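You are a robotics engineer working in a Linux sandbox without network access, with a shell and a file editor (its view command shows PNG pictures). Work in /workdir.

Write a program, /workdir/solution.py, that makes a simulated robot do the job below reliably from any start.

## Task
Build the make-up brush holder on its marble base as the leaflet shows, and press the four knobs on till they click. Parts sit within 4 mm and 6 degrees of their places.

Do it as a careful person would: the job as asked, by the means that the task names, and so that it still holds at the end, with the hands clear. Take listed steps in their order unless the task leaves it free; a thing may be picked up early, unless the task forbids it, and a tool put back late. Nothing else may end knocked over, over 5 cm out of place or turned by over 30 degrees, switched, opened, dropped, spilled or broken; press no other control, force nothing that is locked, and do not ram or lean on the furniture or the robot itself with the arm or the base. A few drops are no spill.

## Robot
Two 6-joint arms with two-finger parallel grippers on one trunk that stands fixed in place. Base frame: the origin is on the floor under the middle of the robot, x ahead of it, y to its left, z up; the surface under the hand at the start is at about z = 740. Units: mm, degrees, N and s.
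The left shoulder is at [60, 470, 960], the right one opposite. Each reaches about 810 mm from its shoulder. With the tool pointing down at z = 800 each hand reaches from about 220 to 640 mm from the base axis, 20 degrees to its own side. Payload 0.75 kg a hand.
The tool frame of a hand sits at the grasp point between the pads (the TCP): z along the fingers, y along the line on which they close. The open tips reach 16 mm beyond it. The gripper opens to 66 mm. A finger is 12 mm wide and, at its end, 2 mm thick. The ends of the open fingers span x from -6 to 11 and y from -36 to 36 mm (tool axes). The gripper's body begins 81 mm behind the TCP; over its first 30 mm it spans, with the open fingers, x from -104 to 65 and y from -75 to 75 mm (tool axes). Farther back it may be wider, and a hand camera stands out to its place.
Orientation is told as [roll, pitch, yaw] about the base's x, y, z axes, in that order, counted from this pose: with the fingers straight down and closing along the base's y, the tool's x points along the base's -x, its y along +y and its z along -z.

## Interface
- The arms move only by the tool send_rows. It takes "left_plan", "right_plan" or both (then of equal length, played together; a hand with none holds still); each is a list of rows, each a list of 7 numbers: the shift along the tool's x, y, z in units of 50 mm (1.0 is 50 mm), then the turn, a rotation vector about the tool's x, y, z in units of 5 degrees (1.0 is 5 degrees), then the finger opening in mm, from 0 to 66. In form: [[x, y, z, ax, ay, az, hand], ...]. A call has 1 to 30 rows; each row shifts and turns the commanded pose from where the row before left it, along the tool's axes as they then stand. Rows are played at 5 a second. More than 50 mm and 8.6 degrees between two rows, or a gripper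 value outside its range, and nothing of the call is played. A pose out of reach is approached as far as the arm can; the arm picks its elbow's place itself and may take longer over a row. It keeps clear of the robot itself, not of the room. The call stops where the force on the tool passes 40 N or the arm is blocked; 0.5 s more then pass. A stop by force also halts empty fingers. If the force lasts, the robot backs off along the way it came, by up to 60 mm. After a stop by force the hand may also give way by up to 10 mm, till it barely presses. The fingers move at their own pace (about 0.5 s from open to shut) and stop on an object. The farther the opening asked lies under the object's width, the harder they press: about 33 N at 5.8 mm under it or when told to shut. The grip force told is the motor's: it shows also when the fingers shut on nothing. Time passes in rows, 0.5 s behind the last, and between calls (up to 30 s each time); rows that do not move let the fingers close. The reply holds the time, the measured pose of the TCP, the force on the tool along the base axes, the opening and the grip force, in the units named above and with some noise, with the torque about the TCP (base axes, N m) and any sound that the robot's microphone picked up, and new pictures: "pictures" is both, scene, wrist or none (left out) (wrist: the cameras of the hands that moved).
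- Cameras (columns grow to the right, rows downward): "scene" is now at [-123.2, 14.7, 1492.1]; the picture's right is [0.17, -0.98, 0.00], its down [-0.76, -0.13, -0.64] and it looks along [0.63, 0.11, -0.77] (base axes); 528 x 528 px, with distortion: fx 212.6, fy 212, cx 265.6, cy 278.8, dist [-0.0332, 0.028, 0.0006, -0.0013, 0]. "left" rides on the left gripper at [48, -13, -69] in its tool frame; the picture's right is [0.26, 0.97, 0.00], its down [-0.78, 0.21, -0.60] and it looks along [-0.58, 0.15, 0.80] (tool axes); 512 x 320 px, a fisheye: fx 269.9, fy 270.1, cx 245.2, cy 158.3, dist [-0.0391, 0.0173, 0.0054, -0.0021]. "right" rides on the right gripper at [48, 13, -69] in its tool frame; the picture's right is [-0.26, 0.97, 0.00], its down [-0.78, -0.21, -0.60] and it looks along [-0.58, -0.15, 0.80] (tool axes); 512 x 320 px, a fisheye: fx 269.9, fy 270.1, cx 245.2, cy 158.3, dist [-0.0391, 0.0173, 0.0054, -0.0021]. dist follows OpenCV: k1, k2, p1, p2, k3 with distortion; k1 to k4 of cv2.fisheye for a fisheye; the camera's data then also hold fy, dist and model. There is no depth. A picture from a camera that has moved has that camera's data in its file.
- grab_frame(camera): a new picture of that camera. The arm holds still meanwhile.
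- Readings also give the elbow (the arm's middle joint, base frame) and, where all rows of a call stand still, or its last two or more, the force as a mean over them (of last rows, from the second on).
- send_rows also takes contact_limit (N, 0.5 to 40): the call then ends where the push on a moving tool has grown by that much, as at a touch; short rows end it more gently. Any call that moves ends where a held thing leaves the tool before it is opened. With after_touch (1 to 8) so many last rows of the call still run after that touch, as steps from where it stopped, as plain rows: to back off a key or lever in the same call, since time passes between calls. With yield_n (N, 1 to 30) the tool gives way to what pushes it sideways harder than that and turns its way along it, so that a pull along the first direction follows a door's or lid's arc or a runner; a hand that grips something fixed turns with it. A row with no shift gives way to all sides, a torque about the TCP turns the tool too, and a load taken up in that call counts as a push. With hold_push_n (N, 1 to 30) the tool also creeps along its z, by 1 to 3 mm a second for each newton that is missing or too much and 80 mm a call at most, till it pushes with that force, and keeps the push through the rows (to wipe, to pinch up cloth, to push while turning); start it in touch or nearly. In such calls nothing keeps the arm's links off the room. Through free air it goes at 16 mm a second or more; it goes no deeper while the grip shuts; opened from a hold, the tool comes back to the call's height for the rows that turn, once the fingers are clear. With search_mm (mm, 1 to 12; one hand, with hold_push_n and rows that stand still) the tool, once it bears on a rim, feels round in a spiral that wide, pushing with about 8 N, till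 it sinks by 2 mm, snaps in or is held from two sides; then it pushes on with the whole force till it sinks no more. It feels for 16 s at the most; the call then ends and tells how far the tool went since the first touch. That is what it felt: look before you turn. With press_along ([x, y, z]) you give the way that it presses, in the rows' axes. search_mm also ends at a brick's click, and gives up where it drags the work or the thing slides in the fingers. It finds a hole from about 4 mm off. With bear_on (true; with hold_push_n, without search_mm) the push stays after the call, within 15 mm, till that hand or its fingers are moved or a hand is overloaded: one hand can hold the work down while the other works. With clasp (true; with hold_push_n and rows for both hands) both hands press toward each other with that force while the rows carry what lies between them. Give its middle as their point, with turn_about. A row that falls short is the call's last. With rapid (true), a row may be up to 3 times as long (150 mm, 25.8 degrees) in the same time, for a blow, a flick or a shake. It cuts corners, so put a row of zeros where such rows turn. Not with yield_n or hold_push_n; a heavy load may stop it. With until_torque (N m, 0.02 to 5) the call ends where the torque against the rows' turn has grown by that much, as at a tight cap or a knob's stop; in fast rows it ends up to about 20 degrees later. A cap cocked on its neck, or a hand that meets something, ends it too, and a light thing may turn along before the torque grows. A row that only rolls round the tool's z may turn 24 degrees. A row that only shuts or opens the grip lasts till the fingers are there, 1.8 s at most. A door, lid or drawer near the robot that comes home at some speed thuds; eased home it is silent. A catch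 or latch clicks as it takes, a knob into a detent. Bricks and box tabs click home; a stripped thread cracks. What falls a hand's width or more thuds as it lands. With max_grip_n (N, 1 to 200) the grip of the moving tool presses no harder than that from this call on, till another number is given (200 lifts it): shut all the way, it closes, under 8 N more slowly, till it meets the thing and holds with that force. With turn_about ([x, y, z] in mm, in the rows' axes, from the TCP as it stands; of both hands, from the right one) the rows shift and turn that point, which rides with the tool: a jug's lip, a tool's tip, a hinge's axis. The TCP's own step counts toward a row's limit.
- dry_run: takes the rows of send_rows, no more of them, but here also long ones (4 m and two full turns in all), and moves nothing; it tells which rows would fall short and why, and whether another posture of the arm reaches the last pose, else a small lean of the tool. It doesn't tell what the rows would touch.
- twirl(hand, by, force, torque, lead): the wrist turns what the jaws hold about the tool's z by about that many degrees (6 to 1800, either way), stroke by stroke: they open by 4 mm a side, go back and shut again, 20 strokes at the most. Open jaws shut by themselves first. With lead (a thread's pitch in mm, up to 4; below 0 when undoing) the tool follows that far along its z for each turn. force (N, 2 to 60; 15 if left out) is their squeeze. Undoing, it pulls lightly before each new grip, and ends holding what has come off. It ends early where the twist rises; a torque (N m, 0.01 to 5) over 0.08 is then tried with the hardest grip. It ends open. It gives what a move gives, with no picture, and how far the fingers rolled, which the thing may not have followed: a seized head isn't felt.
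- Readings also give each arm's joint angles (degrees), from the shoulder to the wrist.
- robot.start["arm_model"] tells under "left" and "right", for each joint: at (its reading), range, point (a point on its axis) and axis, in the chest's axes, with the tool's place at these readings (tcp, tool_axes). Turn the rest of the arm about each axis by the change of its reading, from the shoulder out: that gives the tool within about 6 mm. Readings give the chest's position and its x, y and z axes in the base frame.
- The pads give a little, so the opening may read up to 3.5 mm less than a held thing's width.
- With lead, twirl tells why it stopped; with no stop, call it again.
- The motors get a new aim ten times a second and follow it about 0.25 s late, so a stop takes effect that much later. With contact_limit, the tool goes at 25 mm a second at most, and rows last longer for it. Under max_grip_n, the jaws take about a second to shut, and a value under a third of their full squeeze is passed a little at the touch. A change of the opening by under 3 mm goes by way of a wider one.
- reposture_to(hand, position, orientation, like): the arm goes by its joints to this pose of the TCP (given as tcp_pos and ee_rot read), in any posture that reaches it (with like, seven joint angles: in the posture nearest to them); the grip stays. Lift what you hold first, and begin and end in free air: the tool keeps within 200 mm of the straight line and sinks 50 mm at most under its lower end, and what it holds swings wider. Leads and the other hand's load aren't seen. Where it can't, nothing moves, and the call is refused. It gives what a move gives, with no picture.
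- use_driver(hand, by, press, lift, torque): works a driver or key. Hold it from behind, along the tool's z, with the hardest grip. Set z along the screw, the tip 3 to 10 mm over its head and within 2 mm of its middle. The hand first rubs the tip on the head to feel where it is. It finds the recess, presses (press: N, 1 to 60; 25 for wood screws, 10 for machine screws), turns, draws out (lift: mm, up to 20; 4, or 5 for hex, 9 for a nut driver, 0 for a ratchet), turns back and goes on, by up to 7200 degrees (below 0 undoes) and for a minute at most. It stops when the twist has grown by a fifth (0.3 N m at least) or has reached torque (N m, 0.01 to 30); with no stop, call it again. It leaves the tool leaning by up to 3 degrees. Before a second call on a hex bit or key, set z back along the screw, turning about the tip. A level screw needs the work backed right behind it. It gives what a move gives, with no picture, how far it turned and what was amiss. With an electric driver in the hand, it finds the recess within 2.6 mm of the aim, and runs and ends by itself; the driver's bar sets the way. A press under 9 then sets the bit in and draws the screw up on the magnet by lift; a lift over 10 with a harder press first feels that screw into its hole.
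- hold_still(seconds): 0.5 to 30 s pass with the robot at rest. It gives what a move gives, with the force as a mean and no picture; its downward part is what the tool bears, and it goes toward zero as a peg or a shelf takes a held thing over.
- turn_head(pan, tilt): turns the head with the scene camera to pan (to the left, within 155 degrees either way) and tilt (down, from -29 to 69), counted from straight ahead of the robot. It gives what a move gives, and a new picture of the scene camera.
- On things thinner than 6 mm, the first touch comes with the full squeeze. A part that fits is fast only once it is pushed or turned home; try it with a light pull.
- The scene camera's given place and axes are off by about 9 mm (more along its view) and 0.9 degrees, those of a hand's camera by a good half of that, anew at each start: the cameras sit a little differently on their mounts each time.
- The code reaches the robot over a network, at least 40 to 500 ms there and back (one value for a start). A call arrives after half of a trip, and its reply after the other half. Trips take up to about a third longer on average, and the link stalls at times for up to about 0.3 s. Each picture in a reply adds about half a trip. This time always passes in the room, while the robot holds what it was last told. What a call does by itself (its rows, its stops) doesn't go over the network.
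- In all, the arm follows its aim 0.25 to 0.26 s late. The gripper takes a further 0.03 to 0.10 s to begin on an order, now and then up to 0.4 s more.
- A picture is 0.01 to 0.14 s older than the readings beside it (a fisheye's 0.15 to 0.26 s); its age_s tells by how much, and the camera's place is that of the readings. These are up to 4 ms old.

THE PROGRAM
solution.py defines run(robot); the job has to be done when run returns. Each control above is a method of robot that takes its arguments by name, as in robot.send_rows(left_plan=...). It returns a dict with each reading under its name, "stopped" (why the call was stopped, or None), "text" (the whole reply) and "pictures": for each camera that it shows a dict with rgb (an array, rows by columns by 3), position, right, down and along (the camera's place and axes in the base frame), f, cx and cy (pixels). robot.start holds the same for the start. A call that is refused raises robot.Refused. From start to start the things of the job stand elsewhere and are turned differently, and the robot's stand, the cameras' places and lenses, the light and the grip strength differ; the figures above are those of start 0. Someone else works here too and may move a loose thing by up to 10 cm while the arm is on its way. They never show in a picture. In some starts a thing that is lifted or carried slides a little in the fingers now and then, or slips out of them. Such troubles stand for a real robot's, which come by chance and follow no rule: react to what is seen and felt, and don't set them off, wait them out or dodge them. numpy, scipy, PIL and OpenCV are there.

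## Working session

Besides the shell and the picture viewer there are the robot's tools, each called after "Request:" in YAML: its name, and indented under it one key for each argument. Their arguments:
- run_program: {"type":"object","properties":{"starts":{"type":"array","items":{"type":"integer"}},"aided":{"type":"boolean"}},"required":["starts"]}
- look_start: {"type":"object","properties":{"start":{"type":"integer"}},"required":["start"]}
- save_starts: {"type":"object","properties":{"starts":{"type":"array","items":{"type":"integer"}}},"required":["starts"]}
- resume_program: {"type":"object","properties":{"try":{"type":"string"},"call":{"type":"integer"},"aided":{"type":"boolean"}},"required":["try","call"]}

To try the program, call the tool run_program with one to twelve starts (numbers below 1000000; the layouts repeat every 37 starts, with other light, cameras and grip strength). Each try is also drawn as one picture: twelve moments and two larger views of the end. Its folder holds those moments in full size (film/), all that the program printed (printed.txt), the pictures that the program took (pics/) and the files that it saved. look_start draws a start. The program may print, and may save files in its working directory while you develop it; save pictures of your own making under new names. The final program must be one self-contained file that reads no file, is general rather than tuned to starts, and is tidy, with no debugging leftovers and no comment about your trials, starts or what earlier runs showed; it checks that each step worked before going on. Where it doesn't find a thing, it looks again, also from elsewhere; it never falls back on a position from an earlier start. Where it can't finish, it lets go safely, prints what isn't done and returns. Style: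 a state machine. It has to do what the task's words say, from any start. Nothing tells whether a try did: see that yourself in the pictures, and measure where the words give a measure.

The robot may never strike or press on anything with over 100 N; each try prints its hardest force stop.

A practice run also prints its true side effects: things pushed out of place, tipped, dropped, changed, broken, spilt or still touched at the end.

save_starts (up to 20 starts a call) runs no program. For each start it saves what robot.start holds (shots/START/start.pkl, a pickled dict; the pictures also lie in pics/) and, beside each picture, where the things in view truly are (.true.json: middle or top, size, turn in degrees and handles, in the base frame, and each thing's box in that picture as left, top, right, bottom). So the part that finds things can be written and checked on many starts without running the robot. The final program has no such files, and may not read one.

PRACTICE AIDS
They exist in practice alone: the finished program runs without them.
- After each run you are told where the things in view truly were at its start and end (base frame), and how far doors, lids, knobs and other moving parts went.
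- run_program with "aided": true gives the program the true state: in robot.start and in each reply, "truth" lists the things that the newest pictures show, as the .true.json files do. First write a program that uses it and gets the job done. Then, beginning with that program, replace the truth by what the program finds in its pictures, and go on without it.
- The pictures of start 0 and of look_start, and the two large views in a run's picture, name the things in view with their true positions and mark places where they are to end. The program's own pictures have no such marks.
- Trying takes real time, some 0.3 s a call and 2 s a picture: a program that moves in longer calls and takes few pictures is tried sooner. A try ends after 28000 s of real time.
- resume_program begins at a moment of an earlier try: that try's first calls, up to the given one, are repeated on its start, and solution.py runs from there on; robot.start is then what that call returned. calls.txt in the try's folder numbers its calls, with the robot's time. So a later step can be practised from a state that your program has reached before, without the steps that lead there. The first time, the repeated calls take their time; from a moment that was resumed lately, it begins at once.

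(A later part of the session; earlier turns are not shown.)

```bash
cd /workdir; ls; wc -l src/*; cat src/g_fit.py
```

```text
__pycache__
dev
pics
runs
shots
solution.py
src
start0
tmp
   148 src/a_geom.py
   279 src/b_shapes.py
   381 src/c_filter.py
   150 src/ca_find.py
    80 src/cb_hunt.py
   216 src/d_hand.py
   206 src/e_plan.py
   198 src/f_parts.py
   391 src/g_fit.py
   616 src/h_job.py
  2665 total


# ---------------------------------------------------------------- seating a part

REST_LEAN = 19.0  # how far the white divider can lean in its groove
RAMP = 30.0  # how far the teal divider is tilted to catch it
ASIDE = 9.5  # how far off the white one's middle it does so
BASE_DOUBTS = [(k, k, 0, 0, 0, k) for k in (0.3, 2.5, 7.0)]
LEAN_DOUBTS = [(0.1, 0.1, 0.1, 0.5, 0.5, 0.2), (0.3, 0.3, 0.5, 2.0, 2.0, 0.6)]
SEAT_DOUBTS = {WHITE: [(0.2, 0.2, 0.2, 1.0, 0.1, 0.2), (0.3, 0.3, 0.7, 5.0, 0.3, 0.3)],
               FRAME: [(k, k, 0.3 * k, 0.2 * k, 0.2 * k, 0.4 * k) for k in (0.5, 2.5)],
               KNOB: [(k, k, k, 0, 0, 0) for k in (0.6, 2.0)]}


def confirm_base(views, base):
    """Finds the base, which may have been pushed, and with it the errors of the arms that look at it."""
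    guesses = [guess(base, doubt) for doubt in BASE_DOUBTS] + [view.camera.parent.parent.loosen for view in views]
    if not confirm(views, base, guesses, need=0.42):
        raise Gone(base)


def confirm_seated(views, part):
    """Finds how a part stands in its seat; the white divider alone can lean far to either side."""
    doubts = SEAT_DOUBTS.get(part.kind, LEAN_DOUBTS)
    guesses = [guess(part, doubt) for doubt in doubts]
    if part.kind is WHITE:
        guesses += [guess(part, doubts[-1], shift=frame(R=turn([lean, 0, 0]))) for lean in (-22, 22)]
    return confirm(views, part, guesses, part.kind.need)


def foot_heights(kind, X):
    low, high = kind.shape.span()
    return apply(X, corners_of(low, high * (1, 1, 0)))[:, 2]


def at_seat(kind, X):
    """Whether a part at this pose in its seat's frame is all the way down."""
    return foot_heights(kind, X).max() < kind.slack and norm(X[:2, 3]) < 4 and lean_of(X) < 6


def corner_pose(corner, tilt, inset, height):
    """A part tilted so that the given corner is lowest, and drawn back from that corner's walls."""
    sign = np.sign(corner[:2])
    return frame((*(-sign * inset), height)) @ about(corner, (-sign[1] * tilt[1], sign[0] * tilt[0], 0))


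def stray(attempt):
    """After the first attempts, each aims a little beside the place where the seat was seen."""
    return (attempt > 1) * 1.3 * np.array([np.cos(2.4 * attempt), np.sin(2.4 * attempt), 0])


class Fitter:
    """Brings the part in a hand into its seat. Poses are those of the part, in the seat's frame."""

    def __init__(self, hand, base, seat, mates, sights):
        self.hand, self.base, self.seat, self.mates, self.sights = hand, base, seat, mates, sights
        self.rig, self.part, self.kind, self.watcher = hand.rig, hand.load, hand.load.kind, hand.rig.other(hand)
        self.attempts, self.heard_before = 0, len(self.rig.sounds)
        self.lookout, self.shunned = self.watcher.camera.place(), []

    def world(self):
        return self.base.pose() @ self.seat

    def tool(self, X):
        return self.world() @ X @ inverse(self.part.local)

    def above(self, height):
        """The tool's pose that holds the part so far over the mouth of its seat."""
        return self.tool(raised(self.kind.entry + height))

    def pose(self, body=None):
        return inverse(self.world()) @ (body or self.part).pose()

    def height(self, point=(0, 0, 0)):
        return apply(self.pose(), point)[2]

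    def over(self, mate, height):
        """The place on the seat's floor under a point of a mate's axis."""
        return apply(self.pose(mate), (0, 0, height)) * (1, 1, 0)

    def held_end(self):
        return np.sign(inverse(self.part.local)[0, 3])

    def engaged(self):
        return norm(self.pose()[:2, 3]) < 45 and self.height() < self.kind.entry + 20

    def towards_arm(self, axis):
        """1 if this axis of the seat points to the arm's shoulder, else -1."""
        return 1 if apply(inverse(self.world()), self.hand.chain.shoulder)[axis] > 0 else -1

    def seated(self):
        return at_seat(self.kind, self.pose())

    def clicked(self):
        sounds = self.rig.sounds[self.heard_before:]
        return sounds.rfind("snap") > sounds.rfind("pop")

    def stops(self):
        """The heights at which the part is looked at on its way down. A plate may have swung in the fingers."""
        return [36, 12] if self.kind in PLATES and ease(self.hand, self.above(36)) > 0 else [12]

    def watch(self):
        """Sets the other hand to see the seat from the side that this hand's camera cannot judge."""
        poses = [self.tool(np.eye(4))] + [self.above(height) for height in self.stops()]
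        if self.kind is TEAL:
            poses.append(self.tool(astride(white_lean(self), 85, RAMP * np.sign(white_lean(self)), 0)))

        rim = apply(self.base.pose(), square(BASE_HALF, 0, (0, BASE_HALF)))

        def merit(eye):
            across = abs(unit((eye - self.world()[:3, 3])[:2]) @ unit(poses[0][:2, 1]))
            tried = sum(norm(eye - place) < 70 for place in self.shunned)
            return -2 * abs(across - 0.8) - 4 * tried - 4 * blocked(eye, rim, [self.rig.deck]).mean()

        try:
            go_look(self.watcher, apply(self.world(), self.sights), 160, 38, poses, merit)
        except Trouble:
            if norm(self.pose()[:2, 3]) < 60:
                raise
            travel(self.hand, poses[1])  # this arm may have been in the other's way
            self.watch()
        self.lookout = self.watcher.camera.place()

    def look(self, slide=0.3):
        """Finds the base, the part in the fingers and its mates with both hands' cameras."""
        views = self.rig.look(self.watcher, self.hand)
        confirm_base(views, self.base)
        self.confirm_grip(views[::-1], slide)
        for mate in self.mates:
            if confirm_seated(views, mate) is False and self.kind is TEAL and self.height() > 70:
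                raise Gone(mate)

    def confirm_grip(self, views, slide):
        """Finds how the part sits in the fingers: it may have slid or swung, or have been pushed up."""
        part, tool, need = self.part, self.hand.pose(), self.kind.need
        slides = [(k, 0.1, k, 0.2, k + 0.2, 0.2) for k in (slide, 3.0, 8.0)]
        guesses = [guess(part, doubt, tool) for doubt in slides]
        guesses += [view.camera.parent.parent.loosen for view in views[::-1] if view.matched < 8]
        if self.kind is POST:
            guesses += [guess(part, slides[1], tool, raised(-drop)) for drop in (12, 24)]
        if self.kind is not KNOB:
            pad = apply(inverse(part.local), (3, 0, 8))
            swings = [about(pad, angle * part.local[1, :3]) for angle in (-11, 11, -22, 22, -33, 33)]
            guesses += [guess(part, slides[1], tool, swing) for swing in swings]
        least = 5.5 if self.kind is PANE and self.height() < 20 else 3
        if confirm(views, part, guesses, need, 0.62 if self.kind is POST else 0.52, least=least) is False:
            raise Gone(part)
        if self.height() < -1.9:
            confirm(views, part, [guess(part, slides[1], tool, raised(rise)) for rise in (0, 7)], need, 1.0, 0.03)

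    def hover(self, X, point=(0, 0, 0), slack=0.8):
        self.hand.glide(self.tool(X), step=8)
        self.hand.settle(self.tool(X), apply(self.part.local, point), (slack, 1.2), tries=4)

    def press(self, *poses, step=1.5, push=(0, 0, 0)):
        self.hand.glide(*map(self.tool, poses), step=step, push=self.world()[:3, :3] @ push, free=False)

    def trace(self, poses):
        """Goes through the poses, one a row."""
        self.hand.play([self.hand.angles(self.tool(X)) for X in poses], free=False)

    def lowest(self):
        return foot_heights(self.kind, self.pose()).min()

    def lift(self, height):
        self.press(raised(height - self.lowest()) @ self.pose(), step=4)

    def drag(self, X, corner, way, depth):
        """Pushes a corner that rests on a rim ever harder towards its place in pose X. True if it dropped in.

        Each push goes sideways first and down afterwards, since the joints' friction differs for the two.
        """
        rim = self.height(corner)
        X = raised(rim - apply(X, corner)[2]) @ X
        for force in (0.5, 1.1, 1.8, 2.6):
            self.press(X, step=9, push=force * unit(way) - 1.5 * UP)
            if self.height(corner) > rim - 1.6:
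                self.press(raised(-depth) @ X, step=9, push=force * unit(way))
            if self.height(corner) < rim - 1.6:
                return True
            if (apply(self.pose(), corner) - apply(X, corner)) @ unit(way) > 2.5:
                break
        return False

    def find_slot(self, slot, corner, tilt, inset, aside):
        """Rests the low corner of a rolled plate beside a slot and draws it across. True if it dropped in."""
        def pose(offset, height):
            return slot @ corner_pose(corner, (tilt, 8), np.array([inset, offset]), height)

        self.hover(pose(aside, 2.5), corner, 1.0)
        self.press(pose(aside, -2))
        return self.drag(pose(0, 0), corner, corner[1] * slot[:3, 1], 3.2)


def seat_white(f, attempt):
    """One end goes into the groove and slides home; then the other end comes down."""
    end = np.array([38.5 * f.held_end(), 0, 0])
    if f.lowest() < GROOVE_DEPTH + 1:
        f.lift(GROOVE_DEPTH + 6)
    if not f.find_slot(raised(GROOVE_DEPTH), end + (0, PLATE_HALF * (-1) ** attempt, 0), 4, 3, 2.3 + attempt // 2 % 2):
        return False
    f.press(corner_pose(end, (4, 0), -1, -0.5), corner_pose(end, (0, 0), -1, -2), step=2, push=0.6 * unit(end))
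    f.press(raised(-3))
    return True


def lean_white(f):
    """The white divider cannot stand by itself: it is leant as far as its groove allows, so that it does not topple."""
    way = -f.towards_arm(1)
    f.press(frame(R=turn([way * (REST_LEAN - 3), 0, 0])) @ raised(-2), step=4)
    return frame(R=turn([way * REST_LEAN, 0, 0]))


def white_lean(f):
    return np.degrees(np.arcsin(f.over(f.mates[0], 80)[0] / 80))


def astride(lean, height, tilt, aside, off=0.0):
    """The teal divider, tilted, with the mouth of its slot at a height on a leaning white one."""
    return frame(R=turn([0, lean, 0])) @ frame((off, aside, height), turn([0, tilt - lean, 0]))


def expect_lean(f, lean):
    white, = f.mates
    white.put(f.base, f.seat @ frame(R=turn([0, lean, 0])) @ inverse(f.seat) @ white.seat, SEAT_DOUBTS[WHITE][0])


def holds_white(f):
    return norm(f.pose()[[0, 2], 3]) < 78.3 and abs(white_lean(f)) < 12


def catch_white(f, attempt):
    """The tilted lower edge is a ramp along which the white divider's top slides into the slot.

    It keeps well aside of the white divider's own slot, which would let that one fall back.
    """
    way, aside = np.sign(white_lean(f)), ASIDE * f.towards_arm(1)
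    off = -way * (2.0, 0.7, 3.0)[attempt % 3]
    f.hover(astride(white_lean(f), 87, way * RAMP, 1.7 * aside, off), slack=3.7)
    f.look()
    f.hover(astride(white_lean(f), 84, way * RAMP, 1.7 * aside, off), slack=0.7)
    f.press(astride(white_lean(f), 78.5, way * RAMP, 1.7 * aside, off))
    f.press(astride(way * 5, 77, way * RAMP, aside), step=2)
    f.press(astride(way * 5, 75, way * 5, aside), step=5)
    expect_lean(f, np.degrees(np.arcsin(f.pose()[0, 3] / 76)))
    f.look()
    if not holds_white(f):
        lean = way * REST_LEAN
        f.press(astride(lean, 78.5, lean, aside), astride(lean, 87, lean, aside), step=2)
        expect_lean(f, lean)


def seat_teal(f, attempt):
    """Its slot takes the white divider by the top edge and stands it up; then the slots meet, and down it goes."""
    if f.height() > 60:
        if not holds_white(f):
            catch_white(f, attempt)
        if not holds_white(f):
            return False
        lean, aside = 0.6 * white_lean(f), ASIDE * f.towards_arm(1)
        f.press(astride(lean, 66, lean, aside), astride(0, 44, 0, aside), step=3)
        expect_lean(f, 0)
        f.look()
    if f.height() > 37:
        if not f.find_slot(raised(40), np.array([0, -PLATE_HALF * f.towards_arm(1), 40]), 0, 0, 1.8 + attempt % 3):
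            return False
        f.press(raised(32), step=2)
        f.press(raised(9), step=3)
    end = np.array([38.5 * f.held_end(), 0, 0])
    for swing in (0, 1.5, 2.5):
        def pose(inset, height, tilt, k):
            return frame(yaw=swing * np.sin(0.75 * k)) @ corner_pose(end, (tilt, 0), inset, height)

        f.press(pose(0.5, GROOVE_DEPTH + 1, 1, 0))
        steps = np.linspace(0, 1, 14 if swing else 5)[1:]
        f.trace([pose(0.5, 4 - 5 * t, 1, 17 * t) for t in steps]
                + [pose(-0.5, -1 - 2 * t, 1 - t, 17 * t) for t in steps])
        f.press(raised(-4))
        if f.seated():
            return True
    return False


def seat_post(f, attempt):
    """The lowest corner goes in first and slides into the socket's corner; then the post is stood up."""
    wrist = unit(apply(inverse(f.world()), backed(f.hand.pose(), Chain.HAND)[:3, 3])[:2])
    things = f.rig.obstacles(f.part)

    def merit(corner):
        T = f.tool(corner_pose(corner, (6, 6), 0, SOCKET_DEPTH))
        return corner[:2] @ wrist + 2 * min(ease(f.hand, T), 8) + 3 * min(room(T, f.hand.width, things), 4)

    corner = sorted(square(POST_HALF, 0, (POST_HALF,)), key=merit, reverse=True)[attempt % 3 == 2]

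    def pose(inset, height, tilt=6):
        return frame(stray(attempt)) @ corner_pose(corner, (tilt, tilt), inset, SOCKET_DEPTH + height)

    if f.height() < SOCKET_DEPTH + 2:
        f.lift(SOCKET_DEPTH + 5)
    f.hover(pose(3.2, 3), corner, 1.0)
    f.press(pose(3.2, -3.5))
    if not f.drag(pose(-0.5, 0), corner, corner, 4) and f.height(corner) > SOCKET_DEPTH - 3.5:
        return False
    f.press(pose(-1.2, -8, 3), step=2, push=0.6 * unit(corner))
    f.press(raised(3), raised(-2.5), step=2)
    return True


def seat_pane(f, attempt):
    """One corner goes into a post's groove, then the other; then the pane slides down."""
    end = np.array([39.5 * f.held_end(), 0, 0])

    def tops():
        return sorted((f.over(post, POST_BODY) for post in f.mates), key=lambda top: top[0])

    def mouth():
        first, second = tops()
        return frame((first + second) / 2 + POST_TOP * UP, yaw=bearing(second - first))

    def pose(inset, height, tilt, yaw=0.0):
        return mouth() @ about(end, (0, 0, yaw)) @ corner_pose(end, (tilt, 0), inset, height)

    if f.lowest() < POST_TOP + 1:
        f.lift(POST_TOP + 6)
    if f.height() > POST_TOP + 12:
        f.hover(pose(0.3, 21, 0), end, 1.0)
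        f.hover(pose(0.7, 3, 3), end, 1.0)
        f.look()
    if attempt % 3 < 2:
        f.hover(pose(0.7, 2.5, 3), end, 0.5)
        f.press(pose(0.7, -4.5, 3))
    else:
        f.find_slot(mouth(), end + (0, PLATE_HALF * (-1) ** attempt, 0), 3, 0.7, 1.8)
    if f.height(end) > POST_TOP - 1.8:
        return False
    for yaw in (0, 0.7, -0.7):
        f.press(pose(-0.6, -4, 3, yaw), pose(-0.6, -6.5, 0, yaw), step=1)
        if f.height() < POST_TOP - 3:
            break
        f.press(pose(0, -4, 4.5))
    else:
        return False
    f.press(raised(62), step=3)
    f.look()
    if norm(np.subtract(*tops())) > 2 * PITCH + 2.6:
        return False
    for height in (44, 26, 10, -3):
        f.press(raised(height), step=4.5)
        if f.height() > max(height, 0) + 5:
            return False
    return True


def slip_over(f, pins, attempt):
    """Lowers a part with holes onto pins whose middle is given by a function. True if it went on."""
    entry = f.kind.entry
    if f.height() < entry + 2:
        f.lift(entry + 4)
    if not attempt:
        f.hover(frame(pins() + (entry + 3) * UP), slack=1.2)
        f.look()
    middle = pins() + stray(attempt)
    f.hover(frame(middle + (entry + 3) * UP), slack=0.7)
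    f.press(frame(middle + (entry - 7) * UP))
    if f.height() > entry - 4:
        f.trace([frame(middle + (k / 9 * np.cos(k), k / 9 * np.sin(k), entry - 7)) for k in range(19)])
    if f.height() > entry - 4:
        return False
    f.press(frame(pins() - 3 * UP), step=2)
    return True


def seat_frame(f, attempt):
    return slip_over(f, lambda: np.mean([f.over(post, POST_HEIGHT) for post in f.mates], 0), attempt)


def seat_knob(f, attempt):
    """The knob goes over the pin that stands out of the frame, and is pressed till it clicks."""
    def pin():
        holes = apply(f.pose(f.mates[0]), square(PITCH, 0, (PITCH,))) * (1, 1, 0)
        return min(holes, key=norm)

    if not f.clicked() and not slip_over(f, pin, attempt):
        return False
    for force in (3, 6, 10, 15):
        if not f.clicked():
            f.press(frame(pin() - 3 * UP), push=-force * UP)
    return True


ROUTINES = {WHITE: seat_white, TEAL: seat_teal, POST: seat_post, PANE: seat_pane, FRAME: seat_frame, KNOB: seat_knob}
```

```bash
cd /workdir; cat src/c_filter.py
```

```text
# ---------------------------------------------------------------- what is known of the poses

class Belief:
    """A Kalman filter over the arms' errors and the poses of the cameras and the parts."""

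    def __init__(self):
        self.cov = np.zeros((0, 0))
        self.members = []

    def join(self, member, size):
        start = len(self.cov)
        self.cov = np.pad(self.cov, (0, size))
        self.members.append(member)
        return slice(start, start + size)

    def forget(self, slot, sigmas):
        self.cov[slot, :] = self.cov[:, slot] = 0
        self.cov[slot, slot] = np.diag(np.square(np.asarray(sigmas, float)))

    def root(self):
        values, vectors = np.linalg.eigh((self.cov + self.cov.T) / 2)
        keep = values > 1e-9
        return vectors[:, keep] * np.sqrt(values[keep])

    def correct(self, change):
        for member in self.members:
            member.correct(change[member.slot])

    def save(self):
        return [member.local.copy() for member in self.members], self.cov.copy()

    def restore(self, saved):
        for member, local in zip(self.members, saved[0]):
            member.local = local.copy()
        self.cov = saved[1].copy()


class Body:
    """A frame whose pose in its parent's frame is uncertain."""

    def __init__(self, belief, name, shape=None):
        self.belief, self.name, self.shape = belief, name, shape
        self.slot = belief.join(self, 6)
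        self.parent, self.local, self.placed = None, np.eye(4), False

    def put(self, parent, local, sigmas):
        self.parent, self.local, self.placed = parent, local, True
        self.belief.forget(self.slot, sigmas)

    def found(self):
        return self.placed and (not isinstance(self.parent, Body) or self.parent.found())

    def loosen(self, sigmas, about=None):
        """Adds doubt along the axes of this frame, or of the world pose given."""
        A = np.eye(6) if about is None else adjoint(inverse(self.pose()) @ about)
        self.belief.cov[self.slot, self.slot] += A @ np.diag(np.square(sigmas)) @ A.T

    def fade(self, keep, sigmas):
        """Lets a small random offset drift on."""
        self.local = twist(keep * twist_of(self.local))
        self.belief.cov[self.slot, :] *= keep
        self.belief.cov[:, self.slot] *= keep
        self.loosen(np.sqrt(1 - keep ** 2) * np.asarray(sigmas))

    def join(self, parent, shift=np.eye(4)):
        """Goes over to a parent, staying where it is or moving by a shift; its doubt stays as it lies."""
        T, A = self.pose() @ shift, np.eye(len(self.belief.cov))
        A[self.slot] = adjoint(inverse(T)) @ (self.slope() - (0 if parent is None else parent.slope()))
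        self.belief.cov = A @ self.belief.cov @ A.T
        self.parent, self.local = parent, T if parent is None else inverse(parent.pose()) @ T

    def correct(self, change):
        self.local = self.local @ twist(change)

    def pose(self):
        return self.local if self.parent is None else self.parent.pose() @ self.local

    def place(self):
        return self.pose()[:3, 3]

    def slope(self):
        """How the pose's twist about the world's origin depends on the filter's state."""
        A = np.zeros((6, len(self.belief.cov))) if self.parent is None else self.parent.slope()
        A[:, self.slot] += adjoint(self.pose())
        return A


class Chain:
    """An arm's kinematics; its state holds the joints' offsets and how they give under weight."""

    UPPER, FOREARM, HAND = np.array([59.6, 0.0, 300.0]), 300.0, 199.7
    LOWEST = np.array([-120, -60, 35, -130, 14, -168])
    HIGHEST = np.array([120, 68.5, 165, 130, 120, 168])
    ERRORS = [0, 0, 0, 0, 0, 0, 0.02, -0.1, -0.2, -0.2]
    ERROR_SIGMAS = [1.1, 0.9, 0.9, 2.6, 1.8, 2.6, 0.05, 0.12, 0.3, 0.5]

    def __init__(self, belief, shoulder):
        self.belief, self.slot, self.shoulder = belief, belief.join(self, 10), shoulder
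        self.local = np.array(self.ERRORS)
        belief.forget(self.slot, self.ERROR_SIGMAS)
        self.q, self.cache = np.zeros(6), (None, None)

    def walk(self, q):
        """The tool's pose, and the joints' points and axes, at angles q."""
        waist = turn([0, 0, q[0]])
        fore = waist @ turn([0, q[1] + q[2], 0])
        rolled = fore @ turn([0, 0, q[3]])
        R = rolled @ turn([0, q[4], 0]) @ turn([0, 0, q[5]])
        elbow = self.shoulder + waist @ turn([0, q[1], 0]) @ self.UPPER
        wrist = elbow + self.FOREARM * fore[:, 2]
        points = np.array([self.shoulder, self.shoulder, elbow, wrist, wrist, wrist])
        axes = np.array([UP, waist[:, 1], waist[:, 1], fore[:, 2], rolled[:, 1], R[:, 2]])
        return frame(wrist + self.HAND * R[:, 2], R), points, axes

    def forward(self, q):
        return self.walk(q)[0]

    def solve(self, T):
        """The angles that give pose T with the elbow up; a stretched arm if it is too far."""
        x, y, h = T[:3, 3] - self.HAND * T[:3, 2] - self.shoulder
        a, b, r = norm(self.UPPER), self.FOREARM, np.hypot(x, y)
        crook = np.arctan2(self.UPPER[0], self.UPPER[2])
        bend = np.arccos(np.clip((r * r + h * h - a * a - b * b) / (2 * a * b), -1, 1))
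        lift = np.arctan2(r, h) - np.arctan2(b * np.sin(bend), a + b * np.cos(bend))
        q = np.degrees([np.arctan2(y, x), lift - crook, bend + crook])
        M = (turn([0, 0, q[0]]) @ turn([0, q[1] + q[2], 0])).T @ T[:3, :3]
        wrist = [np.arctan2(M[1, 2], M[0, 2]), np.arccos(np.clip(M[2, 2], -1, 1)), np.arctan2(M[2, 1], -M[2, 0])]
        return np.r_[q, np.degrees(wrist)]

    def jacobian(self, q, point):
        _, points, axes = self.walk(q)
        return np.r_[np.cross(axes, point - points).T * RAD, axes.T]

    def loads(self, q):
        """The rough torques of the arm's weight on the four joints that bear it."""
        T, points, axes = self.walk(q)
        arms = np.array([points[2], points[3], apply(T, (-8, 0, -110))]) - points[1:5, None]
        masses = np.array([(0.55, 0.6, 0.85), (0, 0.6, 0.85), (0, 0, 0.85), (0, 0, 0.85)])
        moment = (arms * masses[..., None]).sum(1)
        return (moment[:, 0] * axes[1:5, 1] - moment[:, 1] * axes[1:5, 0]) * 0.00981

    def error(self, q):
        """True angles less read angles."""
        return self.local[:6] + np.r_[0, self.local[6:] * self.loads(q), 0]

    def loosen(self):
        """Gives up some of what has been learnt of the joints' offsets."""
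        self.belief.cov[self.slot, self.slot] += np.diag(np.square(0.45 * np.array(self.ERROR_SIGMAS)))

    def correct(self, change):
        self.local = self.local + change

    def pose(self):
        key = self.q.tobytes() + self.local.tobytes()
        if self.cache[0] != key:
            self.cache = key, self.forward(self.q + self.error(self.q))
        return self.cache[1]

    def slope(self):
        J = self.jacobian(self.q + self.error(self.q), np.zeros(3))
        A = np.zeros((6, len(self.belief.cov)))
        A[:, self.slot] = np.c_[J, J[:, 1:5] * self.loads(self.q)]
        return A


def blocked(eye, points, bodies):
    """Tells which points lie behind a part."""
    result = np.zeros(len(points), bool)
    for body in bodies if len(points) else ():
        into = inverse(body.pose())
        origin = apply(into, eye)
        ray = apply(into, points) - origin + 1e-9
        boxes = np.reshape(body.shape.boxes, (-1, 2, 3))
        a, b = (boxes[:, None, 0] + 0.2 - origin) / ray, (boxes[:, None, 1] - 0.2 - origin) / ray
        enter, leave = np.minimum(a, b).max(-1), np.maximum(a, b).min(-1)
        result |= ((enter < leave) & (enter < 1) & (leave > 0)).any(0)
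    return result


class View:
    """One picture, and the fit of the parts' edges to it."""

    PIXEL_SIGMA, FAR = 0.4, 5000.0

    def __init__(self, pic, camera, bodies, hulls):
        self.pic, self.camera, self.bodies, self.belief = pic, camera, bodies, camera.belief
        self.image = cv2.GaussianBlur(pic["rgb"].astype(np.float32), (0, 0), 0.6)
        self.rng = np.random.default_rng(0)
        depth = np.where(cv2.blur(pic["rgb"].max(-1), (3, 3)) < 7, 0, self.depth_of(hulls))
        self.depth = cv2.erode(depth, np.ones((7, 7), np.uint8), borderValue=0)
        self.hidden = (self.depth < self.FAR).astype(np.uint8)
        self.support = self.exposed = self.matched = 0.0

    def pixels(self, points):
        return project(self.pic, apply(inverse(self.camera.pose()), points))

    def cells(self, points):
        """The columns and rows at which points show, and whether they are in the picture."""
        u, v = np.moveaxis(np.round(self.pixels(points)).astype(int), -1, 0)
        inside = (u >= 0) & (u < self.image.shape[1]) & (v >= 0) & (v < self.image.shape[0])
        return u * inside, v * inside, inside

    def depth_of(self, hulls):
        """For each pixel, how far away the nearest of the convex pieces is."""
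        rows, columns = self.image.shape[:2]
        lines = rays(self.pic, np.dstack(np.meshgrid(np.arange(0.5, columns, 2), np.arange(0.5, rows, 2))))
        depth, into = np.full(len(lines), self.FAR, np.float32), inverse(self.camera.pose())
        for hull in hulls:
            points = apply(into, hull)
            middle = points.mean(0)
            radius = np.linalg.norm(points - middle, axis=1).max()
            near = np.flatnonzero(np.linalg.norm(np.cross(lines, middle), axis=1) < radius)
            planes = np.unique(ConvexHull(points).equations.round(5), axis=0)
            slant = planes[:, :3] @ lines[near].T + 1e-12
            hit = -planes[:, 3:] / slant
            enter, leave = np.where(slant < 0, hit, 0).max(0), np.where(slant > 0, hit, self.FAR).min(0)
            depth[near] = np.minimum(depth[near], np.where(enter < leave, enter, self.FAR))
        return cv2.resize(depth.reshape(rows // 2, -1), (columns, rows), interpolation=cv2.INTER_NEAREST)

    def edges(self, bodies):
        """The visible edge points of the bodies (pixel, normal, contrast, depth), their shares and slopes."""
        C = self.camera.pose()
        rows = []
        for k, body in enumerate(bodies):
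            T = body.pose()
            r = body.shape.seen_from(apply(inverse(T), C[:3, 3]))
            R = T[:3, :3].T
            rows.append(np.c_[apply(T, r[:, :3]), r[:, 3:6] @ R, r[:, 6:9] @ R, r[:, 9:], np.full(len(r), k)])
        r = np.concatenate(rows)
        u, v, inside = self.cells(r[:, :3])
        front = np.linalg.norm(r[:, :3] - C[:3, 3], axis=1) - 3
        keep = inside & (self.depth[v, u] > front) & (unit(r[:, :3] - C[:3, 3]) @ C[:3, 2] > 0.3)
        keep[keep] = ~blocked(C[:3, 3], r[keep, :3], {*self.bodies, *bodies})
        r, uv, front = r[keep], self.pixels(r[keep, :3]), front[keep]
        rate = np.stack([self.pixels(r[:, :3] + 0.05 * e) - uv for e in np.eye(3)], -1) / 0.05
        along = np.einsum("nij,nj->ni", rate, r[:, 3:6])
        normal = unit(np.c_[-along[:, 1], along[:, 0]])
        pull = np.einsum("ni,nij->nj", normal, rate)
        sign = np.where((pull * r[:, 6:9]).sum(1) < 0, -1.0, 1.0)[:, None]
        normal, pull = normal * sign, pull * sign
        spacing = np.linalg.norm(along, axis=1) * r[:, 13]
        share = r[:, 12] * np.clip(spacing / 1.5, 0.1, 1) * self.clearness(uv, normal, spacing, r[:, 14] > 0)
        lever = np.c_[pull, np.cross(r[:, :3], pull) * RAD]
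        slope, owner, own = np.zeros((len(r), len(self.belief.cov))), r[:, 15].astype(int), self.camera.slope()
        for k, body in enumerate(bodies):
            slope[owner == k] = lever[owner == k] @ (body.slope() - own)
        keep = share > 0
        return np.c_[uv, normal, r[:, 9:12], front][keep], share[keep], slope[keep]

    @staticmethod
    def clearness(uv, normal, spacing, rim):
        """Less trust for edge points with a parallel edge right beside them."""
        uv, normal = uv.astype(np.float32), normal.astype(np.float32)
        tangent = np.c_[-normal[:, 1], normal[:, 0]]
        across = abs(normal @ uv.T - (normal * uv).sum(1)[:, None])
        along = abs(tangent @ uv.T - (tangent * uv).sum(1)[:, None])
        near = (across < 2.8) & (along < 0.6 * spacing[None]) & (abs(normal @ normal.T) > 0.9)
        np.fill_diagonal(near, False)
        return np.where(near.any(1), np.where(rim, 0.35, 0.1), 1.0)

    def peaks(self, marks, reach, faint):
        """Offsets and merits of the strongest steps in colour along each normal; a faint one has half the merit."""
        uv, normal, contrast, depth = np.split(marks, [2, 4, 7], axis=1)
        steps = np.arange(-reach - 1.5, reach + 1.51, 0.5)
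        line = uv[:, None] + normal[:, None] * steps[None, :, None]
        side = np.c_[-normal[:, 1], normal[:, 0]][:, None]
        profile = sum(sample(self.image, line + side * k) for k in (-1.5, 0, 1.5)) / 3
        change = profile[:, 3:] - profile[:, :-3]
        change = (change[:, 1:] + change[:, :-1]) / 2
        size = np.linalg.norm(change, axis=-1)
        relative = change / (profile[:, 2:-2] + 18)
        plain = np.sqrt(np.square(relative).mean(-1))
        fitting = (relative * contrast[:, None]).sum(-1)
        strength = np.where(fitting > -0.25 * plain, 0.7 * plain + np.maximum(fitting, 0), 0.25 * plain)
        strength[sample(self.depth, line[:, 2:-2], True) < depth] = 0
        a, b, c = size[:, :-2], size[:, 1:-1], size[:, 2:]
        merit = np.square(strength[:, 1:-1])
        merit = merit / (merit + faint ** 2) * ((b >= a) & (b > c))
        offset = steps[3:-3] + 0.25 * (a - c) / np.minimum(a - 2 * b + c, -1e-6)
        best = np.argsort(-merit, axis=1)[:, :int(3 + reach / 3)]
        return np.take_along_axis(offset, best, 1), np.take_along_axis(merit, best, 1)

    def settle(self, z, B, base, share, offset, merit, widths):
        """Lets the edges slide into the nearest peaks; gives state, information and matches."""
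        for width in widths:
            miss = offset - (B @ z - base)[:, None]
            near = merit * np.exp(-0.5 * np.square(miss / width))
            total = near.sum(1)
            weight = share * total / (total + 0.25) / max(self.PIXEL_SIGMA, 0.6 * width) ** 2
            pull = (near * miss).sum(1) / (total + 1e-9)
            information = np.eye(len(z)) + B.T @ (B * weight[:, None])
            z = z + np.linalg.solve(information, B.T @ (weight * pull) - z)
        return z, information, near.max(1)

    def search(self, B, share, offset, merit, reach):
        """The state, among many drawn from the prior, whose edges best meet the peaks."""
        scale = np.sqrt(np.square(B).sum(1).mean())
        widths = [w for w in (4.0, 2.6, 1.7, 1.1) if w < 0.5 * scale] + [0.9, 0.9]
        grid = np.arange(-reach, reach + 0.1, 0.5)
        table = (merit[..., None] * np.exp(-0.5 * np.square((offset[..., None] - grid) / widths[0]))).max(1)
        table = ((table - table.mean(1, keepdims=True)) * share[:, None]).astype(np.float32)
        table[:, [0, -1]] = 0
        draws = self.rng.normal(0, 1.3, (int(np.clip(400 * scale, 300, 5000)), B.shape[1]))
        draws[:, 8:] *= 0.4
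        draws[0] = 0
        cells = np.clip(((draws @ B.T).astype(np.float32) + reach) * 2 + 0.5, 0, len(grid) - 1).astype(np.int32)
        scores = table[np.arange(len(B)), cells].sum(1) - 0.05 * np.square(draws[:, :8]).sum(1)
        results = []
        for k in [0, *np.argsort(-scores)[:int(np.clip(4 * scale, 6, 24))]]:
            z, _, match = self.settle(draws[k], B, 0.0, share, offset, merit, np.repeat(widths, 2))
            results.append((share @ match - 0.12 * z @ z, z))
        return max(results, key=lambda result: result[0])[1]

    def fit(self, bodies, need=0.4, least=3.0):
        """Updates the belief from the bodies' edges; False, and no change, if they are not there."""
        saved, root = self.belief.save(), self.belief.root()
        marks, share, slope = self.edges(bodies)
        self.support, self.exposed = 0.0, share.sum()
        if share.sum() < least:
            return False
        B, faint = slope @ root, max(body.shape.faint for body in bodies)
        reach = int(np.clip(3.5 * np.sqrt(np.square(B).sum(1)).max(), 4, 45))
        _, values, modes = np.linalg.svd(B, full_matrices=False)
        modes = modes[:max(1, int((values > 0.05 * np.sqrt(len(B))).sum()))].T
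        few = slice(None, None, 1 + len(B) // 700)
        z = modes @ self.search((B @ modes)[few], share[few] * few.step, *self.peaks(marks[few], reach, faint), reach)
        self.belief.correct(root @ z)
        for widths in ((1.6, 1.6, 1.2, 1.0), (1.0, 0.8, 0.7, 0.7, 0.7)):
            marks, share, slope = self.edges(bodies)
            if share.sum() < least:
                self.belief.restore(saved)
                return False
            B = slope @ root
            new, information, match = self.settle(z, B, B @ z, share, *self.peaks(marks, 4, faint), widths)
            self.belief.correct(root @ (new - z))
            z = new
        self.support, self.exposed = share @ match / share.sum(), share.sum()
        if self.support < need or norm(z) > 7.5:
            self.belief.restore(saved)
            return False
        self.belief.cov = root @ np.linalg.solve(information, root.T)
        return True


def guess(body, doubt, about=None, shift=np.eye(4)):
    """A function that moves the body by the shift and makes its pose less certain."""
    def make():
        body.join(body.parent, shift)
        body.loosen(doubt, about)

    return make


def confirm(views, body, guesses, need=0.3, enough=0.52, bias=0.07, least=3):
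    """Fits a body under one guess after another until it matches well enough, and keeps the best.

    The first guess is favoured by the bias. Gives the number of the guess kept, counted from 1,
    False if the body is not there, and None if it is hidden. Further guesses are made only if the least
    length of its edges should show. Each view notes how much of it has matched.
    """
    belief = body.belief
    start, most, chosen = belief.save(), -np.inf, False
    for number, make in enumerate(guesses, 1):
        belief.restore(start)
        make()
        fitted = [view for view in views if view.fit([body], need if number == 1 else max(need, 0.4))]
        total = sum(view.exposed for view in views)
        matches = [view.support * view.exposed * (view in fitted) for view in views]
        quality = (sum(matches) - 0.3 * sum(view.exposed for view in fitted)) / (total + 4)
        if number == 1:
            best, exposed = (belief.save(), matches), max(view.exposed for view in views)
        if fitted and quality > most + (bias if chosen == 1 else 0.01):
            best, most, chosen = (belief.save(), matches), quality, number
        if exposed < least or sum(matches) > enough * total:
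            break
    belief.restore(best[0])
    for view, matched in zip(views, best[1]):
        view.matched = matched
    return chosen or (False if exposed > max(5, least) else None)
```

```bash
cd /workdir; cat src/f_parts.py
```

```text
# ---------------------------------------------------------------- the parts and how they are held

QUARTERS = (0, 90, 180, 270)
TILTS = (0, 15, 25, 32, 39, 46)
STEEP_TILTS = (-75, -60, -53, 46, 53, 60, 75, 90)  # for parts that lie on their sides
FLAT_TILTS = (-135, -120, -105, -90, 105, 120, 135)  # for those that can only be moved to a better place
POST_TOP = POST_BODY - SOCKET_DEPTH
PIN_LENGTH = POST_HEIGHT - POST_BODY
KNOB_DOUBT = np.array([4, 4, 0.6, 0, 0, 8])


class Kind:
    """A sort of part.

    width is what the fingers read on it, entry the length of its way into the seat and slack how
    high it may stand there; need is the share of its edges that must show.
    Grasps are pairs of a cost and the tool's pose in the part's frame.
    """

    def __init__(self, name, shape, width, entry, slack, grasps):
        self.name, self.shape, self.width, self.entry, self.slack = name, shape, width, entry, slack
        self.opening, self.need = 22.0 if width < 5 else 32.0, 0.3 if shape.faint > 0.07 else 0.24
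        self.grasps = sorted(grasps, key=lambda option: option[0])


class Part(Body):
    def __init__(self, rig, kind):
        super().__init__(rig.belief, kind.name, kind.shape)
        self.kind, self.seat, self.origin, self.studies = kind, None, None, 0
        rig.things.append(self)

    def centre(self):
        return apply(self.pose(), np.mean(self.shape.span(), 0))

    def go_back(self):
        """Is taken to be where it was picked up."""
        self.put(*self.origin, [0.6, 0.6, 0.3, 1.0, 1.0, 1.0])


def pinch(point, heading, tilt, pad=(4, 0, 16)):
    """The tool's pose with a point of its pads, by default the tip, at the given point."""
    return frame(point, hand_axes(heading, tilt)) @ frame(-np.array(pad))


def plate_grasps(height, offset):
    return [(0.2 * abs(tilt), frame(yaw=yaw) @ pinch((-offset, 0, height - 19), 0, tilt))
            for yaw in (0, 180) for tilt in (0, -12, 12, -24, 24)]


DIVIDER_GRASPS = plate_grasps(80, 19)
POST_GRASPS = [(0.15 * (tilt + z - 70), pinch((0, 0, z), yaw, tilt, (3, 0, 7)))
               for yaw in QUARTERS for tilt in TILTS for z in (60, 70, 82)]
POST_GRASPS += [(0.2 * abs(tilt) + 2, pinch((0, 0, z), yaw, tilt, (3, 0, 11.5)))
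                for yaw in QUARTERS for tilt in STEEP_TILTS + FLAT_TILTS for z in (52, 66, 80)]
FRAME_GRASPS = [(0.15 * tilt, frame(yaw=yaw) @ pinch((0, 45.5 * side, -3), 0, tilt, (5, 0, 16)))
                for yaw in QUARTERS for side in (-1, 1) for tilt in TILTS]
KNOB_GRASPS = [(0.15 * tilt, pinch((0, 0, 3.5 + tilt / 30), yaw, tilt, (3, 0, 15)))
               for yaw in range(0, 360, 20) for tilt in TILTS]
KNOB_GRASPS += [(0.2 * abs(tilt) + 2, pinch((0, 0, 7.7), yaw, tilt, (3, 0, 12.5)))
                for yaw in range(0, 360, 20) for tilt in STEEP_TILTS + FLAT_TILTS]
KNOB_GRASPS += [(28, frame((0, 0, 8.5), hand_axes(yaw, 90) @ turn([0, 0, roll])) @ frame((-3, 0, -12.5)))
                for yaw in range(0, 360, 10) for roll in (-90, 90)]
BASE_GRASPS = [(0.3 * tilt, frame(yaw=yaw) @ pinch((56.1, y, -6), heading, tilt))
               for yaw in QUARTERS for y in (-PITCH, PITCH) for heading in (-90, 90) for tilt in (0, 12, 24)]

BASE = Kind("marble base", base_shape(), 7.4, 0, 0, BASE_GRASPS)
WHITE = Kind("white divider", plate_shape(DIVIDER_SIZE, OFF_WHITE, GREY, (40, 80), 0.05), 2.0, 4, 2.3, DIVIDER_GRASPS)
TEAL = Kind("teal divider", plate_shape(DIVIDER_SIZE, OFF_TEAL, GREEN, (0, 40)), 2.0, 80, 2.3, DIVIDER_GRASPS)
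POST = Kind("post", post_shape(), 15.2, SOCKET_DEPTH, 4.0, POST_GRASPS)
PANE = Kind("pink pane", plate_shape(PANE_SIZE, OFF_PINK, PINK), 2.0, 100, 4.0, plate_grasps(83, 18))
FRAME = Kind("top frame", frame_shape(), 16.4, PIN_LENGTH, 3.5, FRAME_GRASPS)
KNOB = Kind("knob", knob_shape(), 16.6, 10, 5.0, KNOB_GRASPS)
PLATES = (WHITE, TEAL, PANE)


def lying(part, floor, heading):
    """The pose of a post or knob that lies with its middle over a point of the floor, its head along heading."""
    half = KNOB_RADIUS if part.kind is KNOB else POST_HALF
    return frame(floor + half * UP, yaw=heading) @ frame(R=turn([0, 90, 0])) @ frame(-np.mean(part.shape.span(), 0))


def grips(hand, part):
    """The grasps with which the hand can take the part: cost, degrees to spare, clearance and grasp."""
    things = hand.rig.obstacles(part)
    for cost, grasp in part.kind.grasps:
        G = part.pose() @ grasp
        if G[2, 2] < -0.5 and abs(G[2, 1]) < 0.6:
            spare = min(ease(hand, G), ease(hand, shifted(G, 60 * UP)) + 5, 18)
            free = spare > 0 and min(6, *(room(backed(G, back), part.kind.opening, things) for back in (0, 25, 50)))
            if spare > 0 and free > -0.5:
                yield cost + 15 * abs(G[2, 1]), spare, free, grasp


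def plan_move(hand, part, seats, options=None):
    """The best score, grasp and number of a seat (a world pose) for taking the part to one of the seats."""
    kind, things, best = part.kind, hand.rig.obstacles(part), (-np.inf, None, None)
    for cost, spare, free, grasp in grips(hand, part) if options is None else options:
        if lean_of(part.pose()) < 5 and 17 - cost < best[0]:
            break
        for index, seat in enumerate(seats if 0.6 * spare + free - cost > best[0] else []):
            X = seat @ grasp
            both = min(spare, ease(hand, X), ease(hand, shifted(X, (kind.entry + 12) * UP)) + 3)
            score = 0.6 * both - cost - abs(hand.angles(X)[5]) / 60
            if both > 0 and score + free > best[0]:
                least = min(free, room(X, kind.width + 10, things))
                if kind is KNOB:  # pressing it takes room over the deck
                    least = min(least, clearance(apply(X, BODY_CLOUD), [hand.rig.deck]) - 12 * (X[2, 3] > 820))
                if least > -0.5 and score + least > best[0]:
                    best = score + least, grasp, index
    return best


def stages(part, spot):
    """The ways in which the part can be left on a spot of the table, each as a list of like poses."""
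    if part.kind is KNOB:
        yield [frame(spot, yaw=yaw) for yaw in range(0, 360, 40)]
    if part.kind is POST or part.kind is KNOB and lean_of(part.pose()) > 45:
        for heading in range(0, 360, 30):
            yield [lying(part, spot, heading) @ frame(yaw=yaw) for yaw in QUARTERS]
    if part.kind is FRAME:
        yield [frame(spot, yaw=yaw) for yaw in range(0, 360, 30)]


def sight(hand, part, doubt):
    """Checks with the hand's camera that the part is still there, and finds just where."""
    view, = hand.rig.look(hand)
    colours = Colours(view, hand.rig.woods)
    if part.kind is KNOB:
        return sight_knob(colours, part)
    guesses = [guess(part, k * np.array([1, 1, 0.3, 0.5, 0.5, 0.6]), frame(part.centre())) for k in (doubt, 4)]
    if not confirm([view], part, guesses, need=0.64 if part.kind is BASE else 0.3) or colours.shows(part) is False:
        raise Gone(part)


def sight_knob(colours, knob):
    """One picture may cast doubt on how a knob rests, but the less so the more often it has been studied."""
    guesses = [guess(knob, KNOB_DOUBT, frame(knob.centre()))] + (knob_guesses(knob) if knob.studies < 2 else [])
    number = confirm([colours.view], knob, guesses, enough=0.72, bias=0.15 * knob.studies - 0.05)
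    if not number:
        raise Gone(knob)
    if number > 1 or not knob.studies and colours.shows(knob) is False:
        raise Unclear("the knob may lie on its side")


def knob_guesses(knob):
    """Guesses that a knob stands, or lies in one of the directions in which it is not thought to."""
    middle, now = knob.centre(), knob.pose()
    floor = middle - (8.0 if lean_of(now) < 45 else KNOB_RADIUS) * UP
    poses = [frame(floor)] + [lying(knob, floor, heading) for heading in range(0, 360, 30)]
    return [guess(knob, KNOB_DOUBT, frame(middle), inverse(now) @ T) for T in poses if T[:3, 2] @ now[:3, 2] < 0.9]


def reach_for(hand, part, grasp, opening, near):
    """Brings the open fingers round the part, with a look from afar and one from near."""
    make_way(hand, part.pose() @ grasp, backed(part.pose() @ grasp, 60))
    hand.opening = opening + 14
    travel(hand, backed(part.pose() @ grasp, 60))
    sight(hand, part, 1.0)
    hand.opening = opening
    hand.glide(backed(part.pose() @ grasp, near))
    sight(hand, part, 0.3)
    hand.settle(backed(part.pose() @ grasp, near), slack=(near / 15, 2.5))
    hand.glide(part.pose() @ grasp, step=near / 4)


def close_on(hand, part):
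    hand.grip(0, 3)
    if not hand.holds(part.kind):
        raise Trouble(f"the fingers missed the {part.name}")
    hand.load = part


def pick(hand, part, grasp):
    """Takes the part and lifts it clear."""
    reach_for(hand, part, grasp, part.kind.opening, 28)
    hand.settle(part.pose() @ grasp, slack=(1.2, 1.5), tries=2)
    close_on(hand, part)
    offset = twist_of(inverse(hand.pose()) @ part.pose() @ grasp) * (1, 0, 1, 0, part.kind is not KNOB, 0)
    part.origin = part.parent, part.local
    part.put(hand.tool, twist(offset) @ inverse(grasp), np.zeros(6))
    part.loosen([0.8, 0.25, 0.8, 0.6, 1.5, 0.6], about=hand.pose())
    start = hand.pose()
    hand.play([hand.angles(shifted(start, z * UP)) for z in (3, 7, 12, 18, 26, 36, 45)], free=False)


def set_down(hand, T):
    """Lowers the load to a pose and leaves it there."""
    part = hand.load
    above = shifted(T, 25 * UP) @ inverse(part.local)
    make_way(hand, above, T @ inverse(part.local))
    travel(hand, above)
    hand.settle(above)
    hand.glide(shifted(T, -2.5 * UP) @ inverse(part.local), step=4, free=False)
    part.put(None, shifted(T, (part.place() - T[:3, 3]) * (1, 1, 0)), np.zeros(6))
    part.loosen([2, 2, 0.5, 0.1, 0.1, 1], frame(part.place()))
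    let_go(hand)
```

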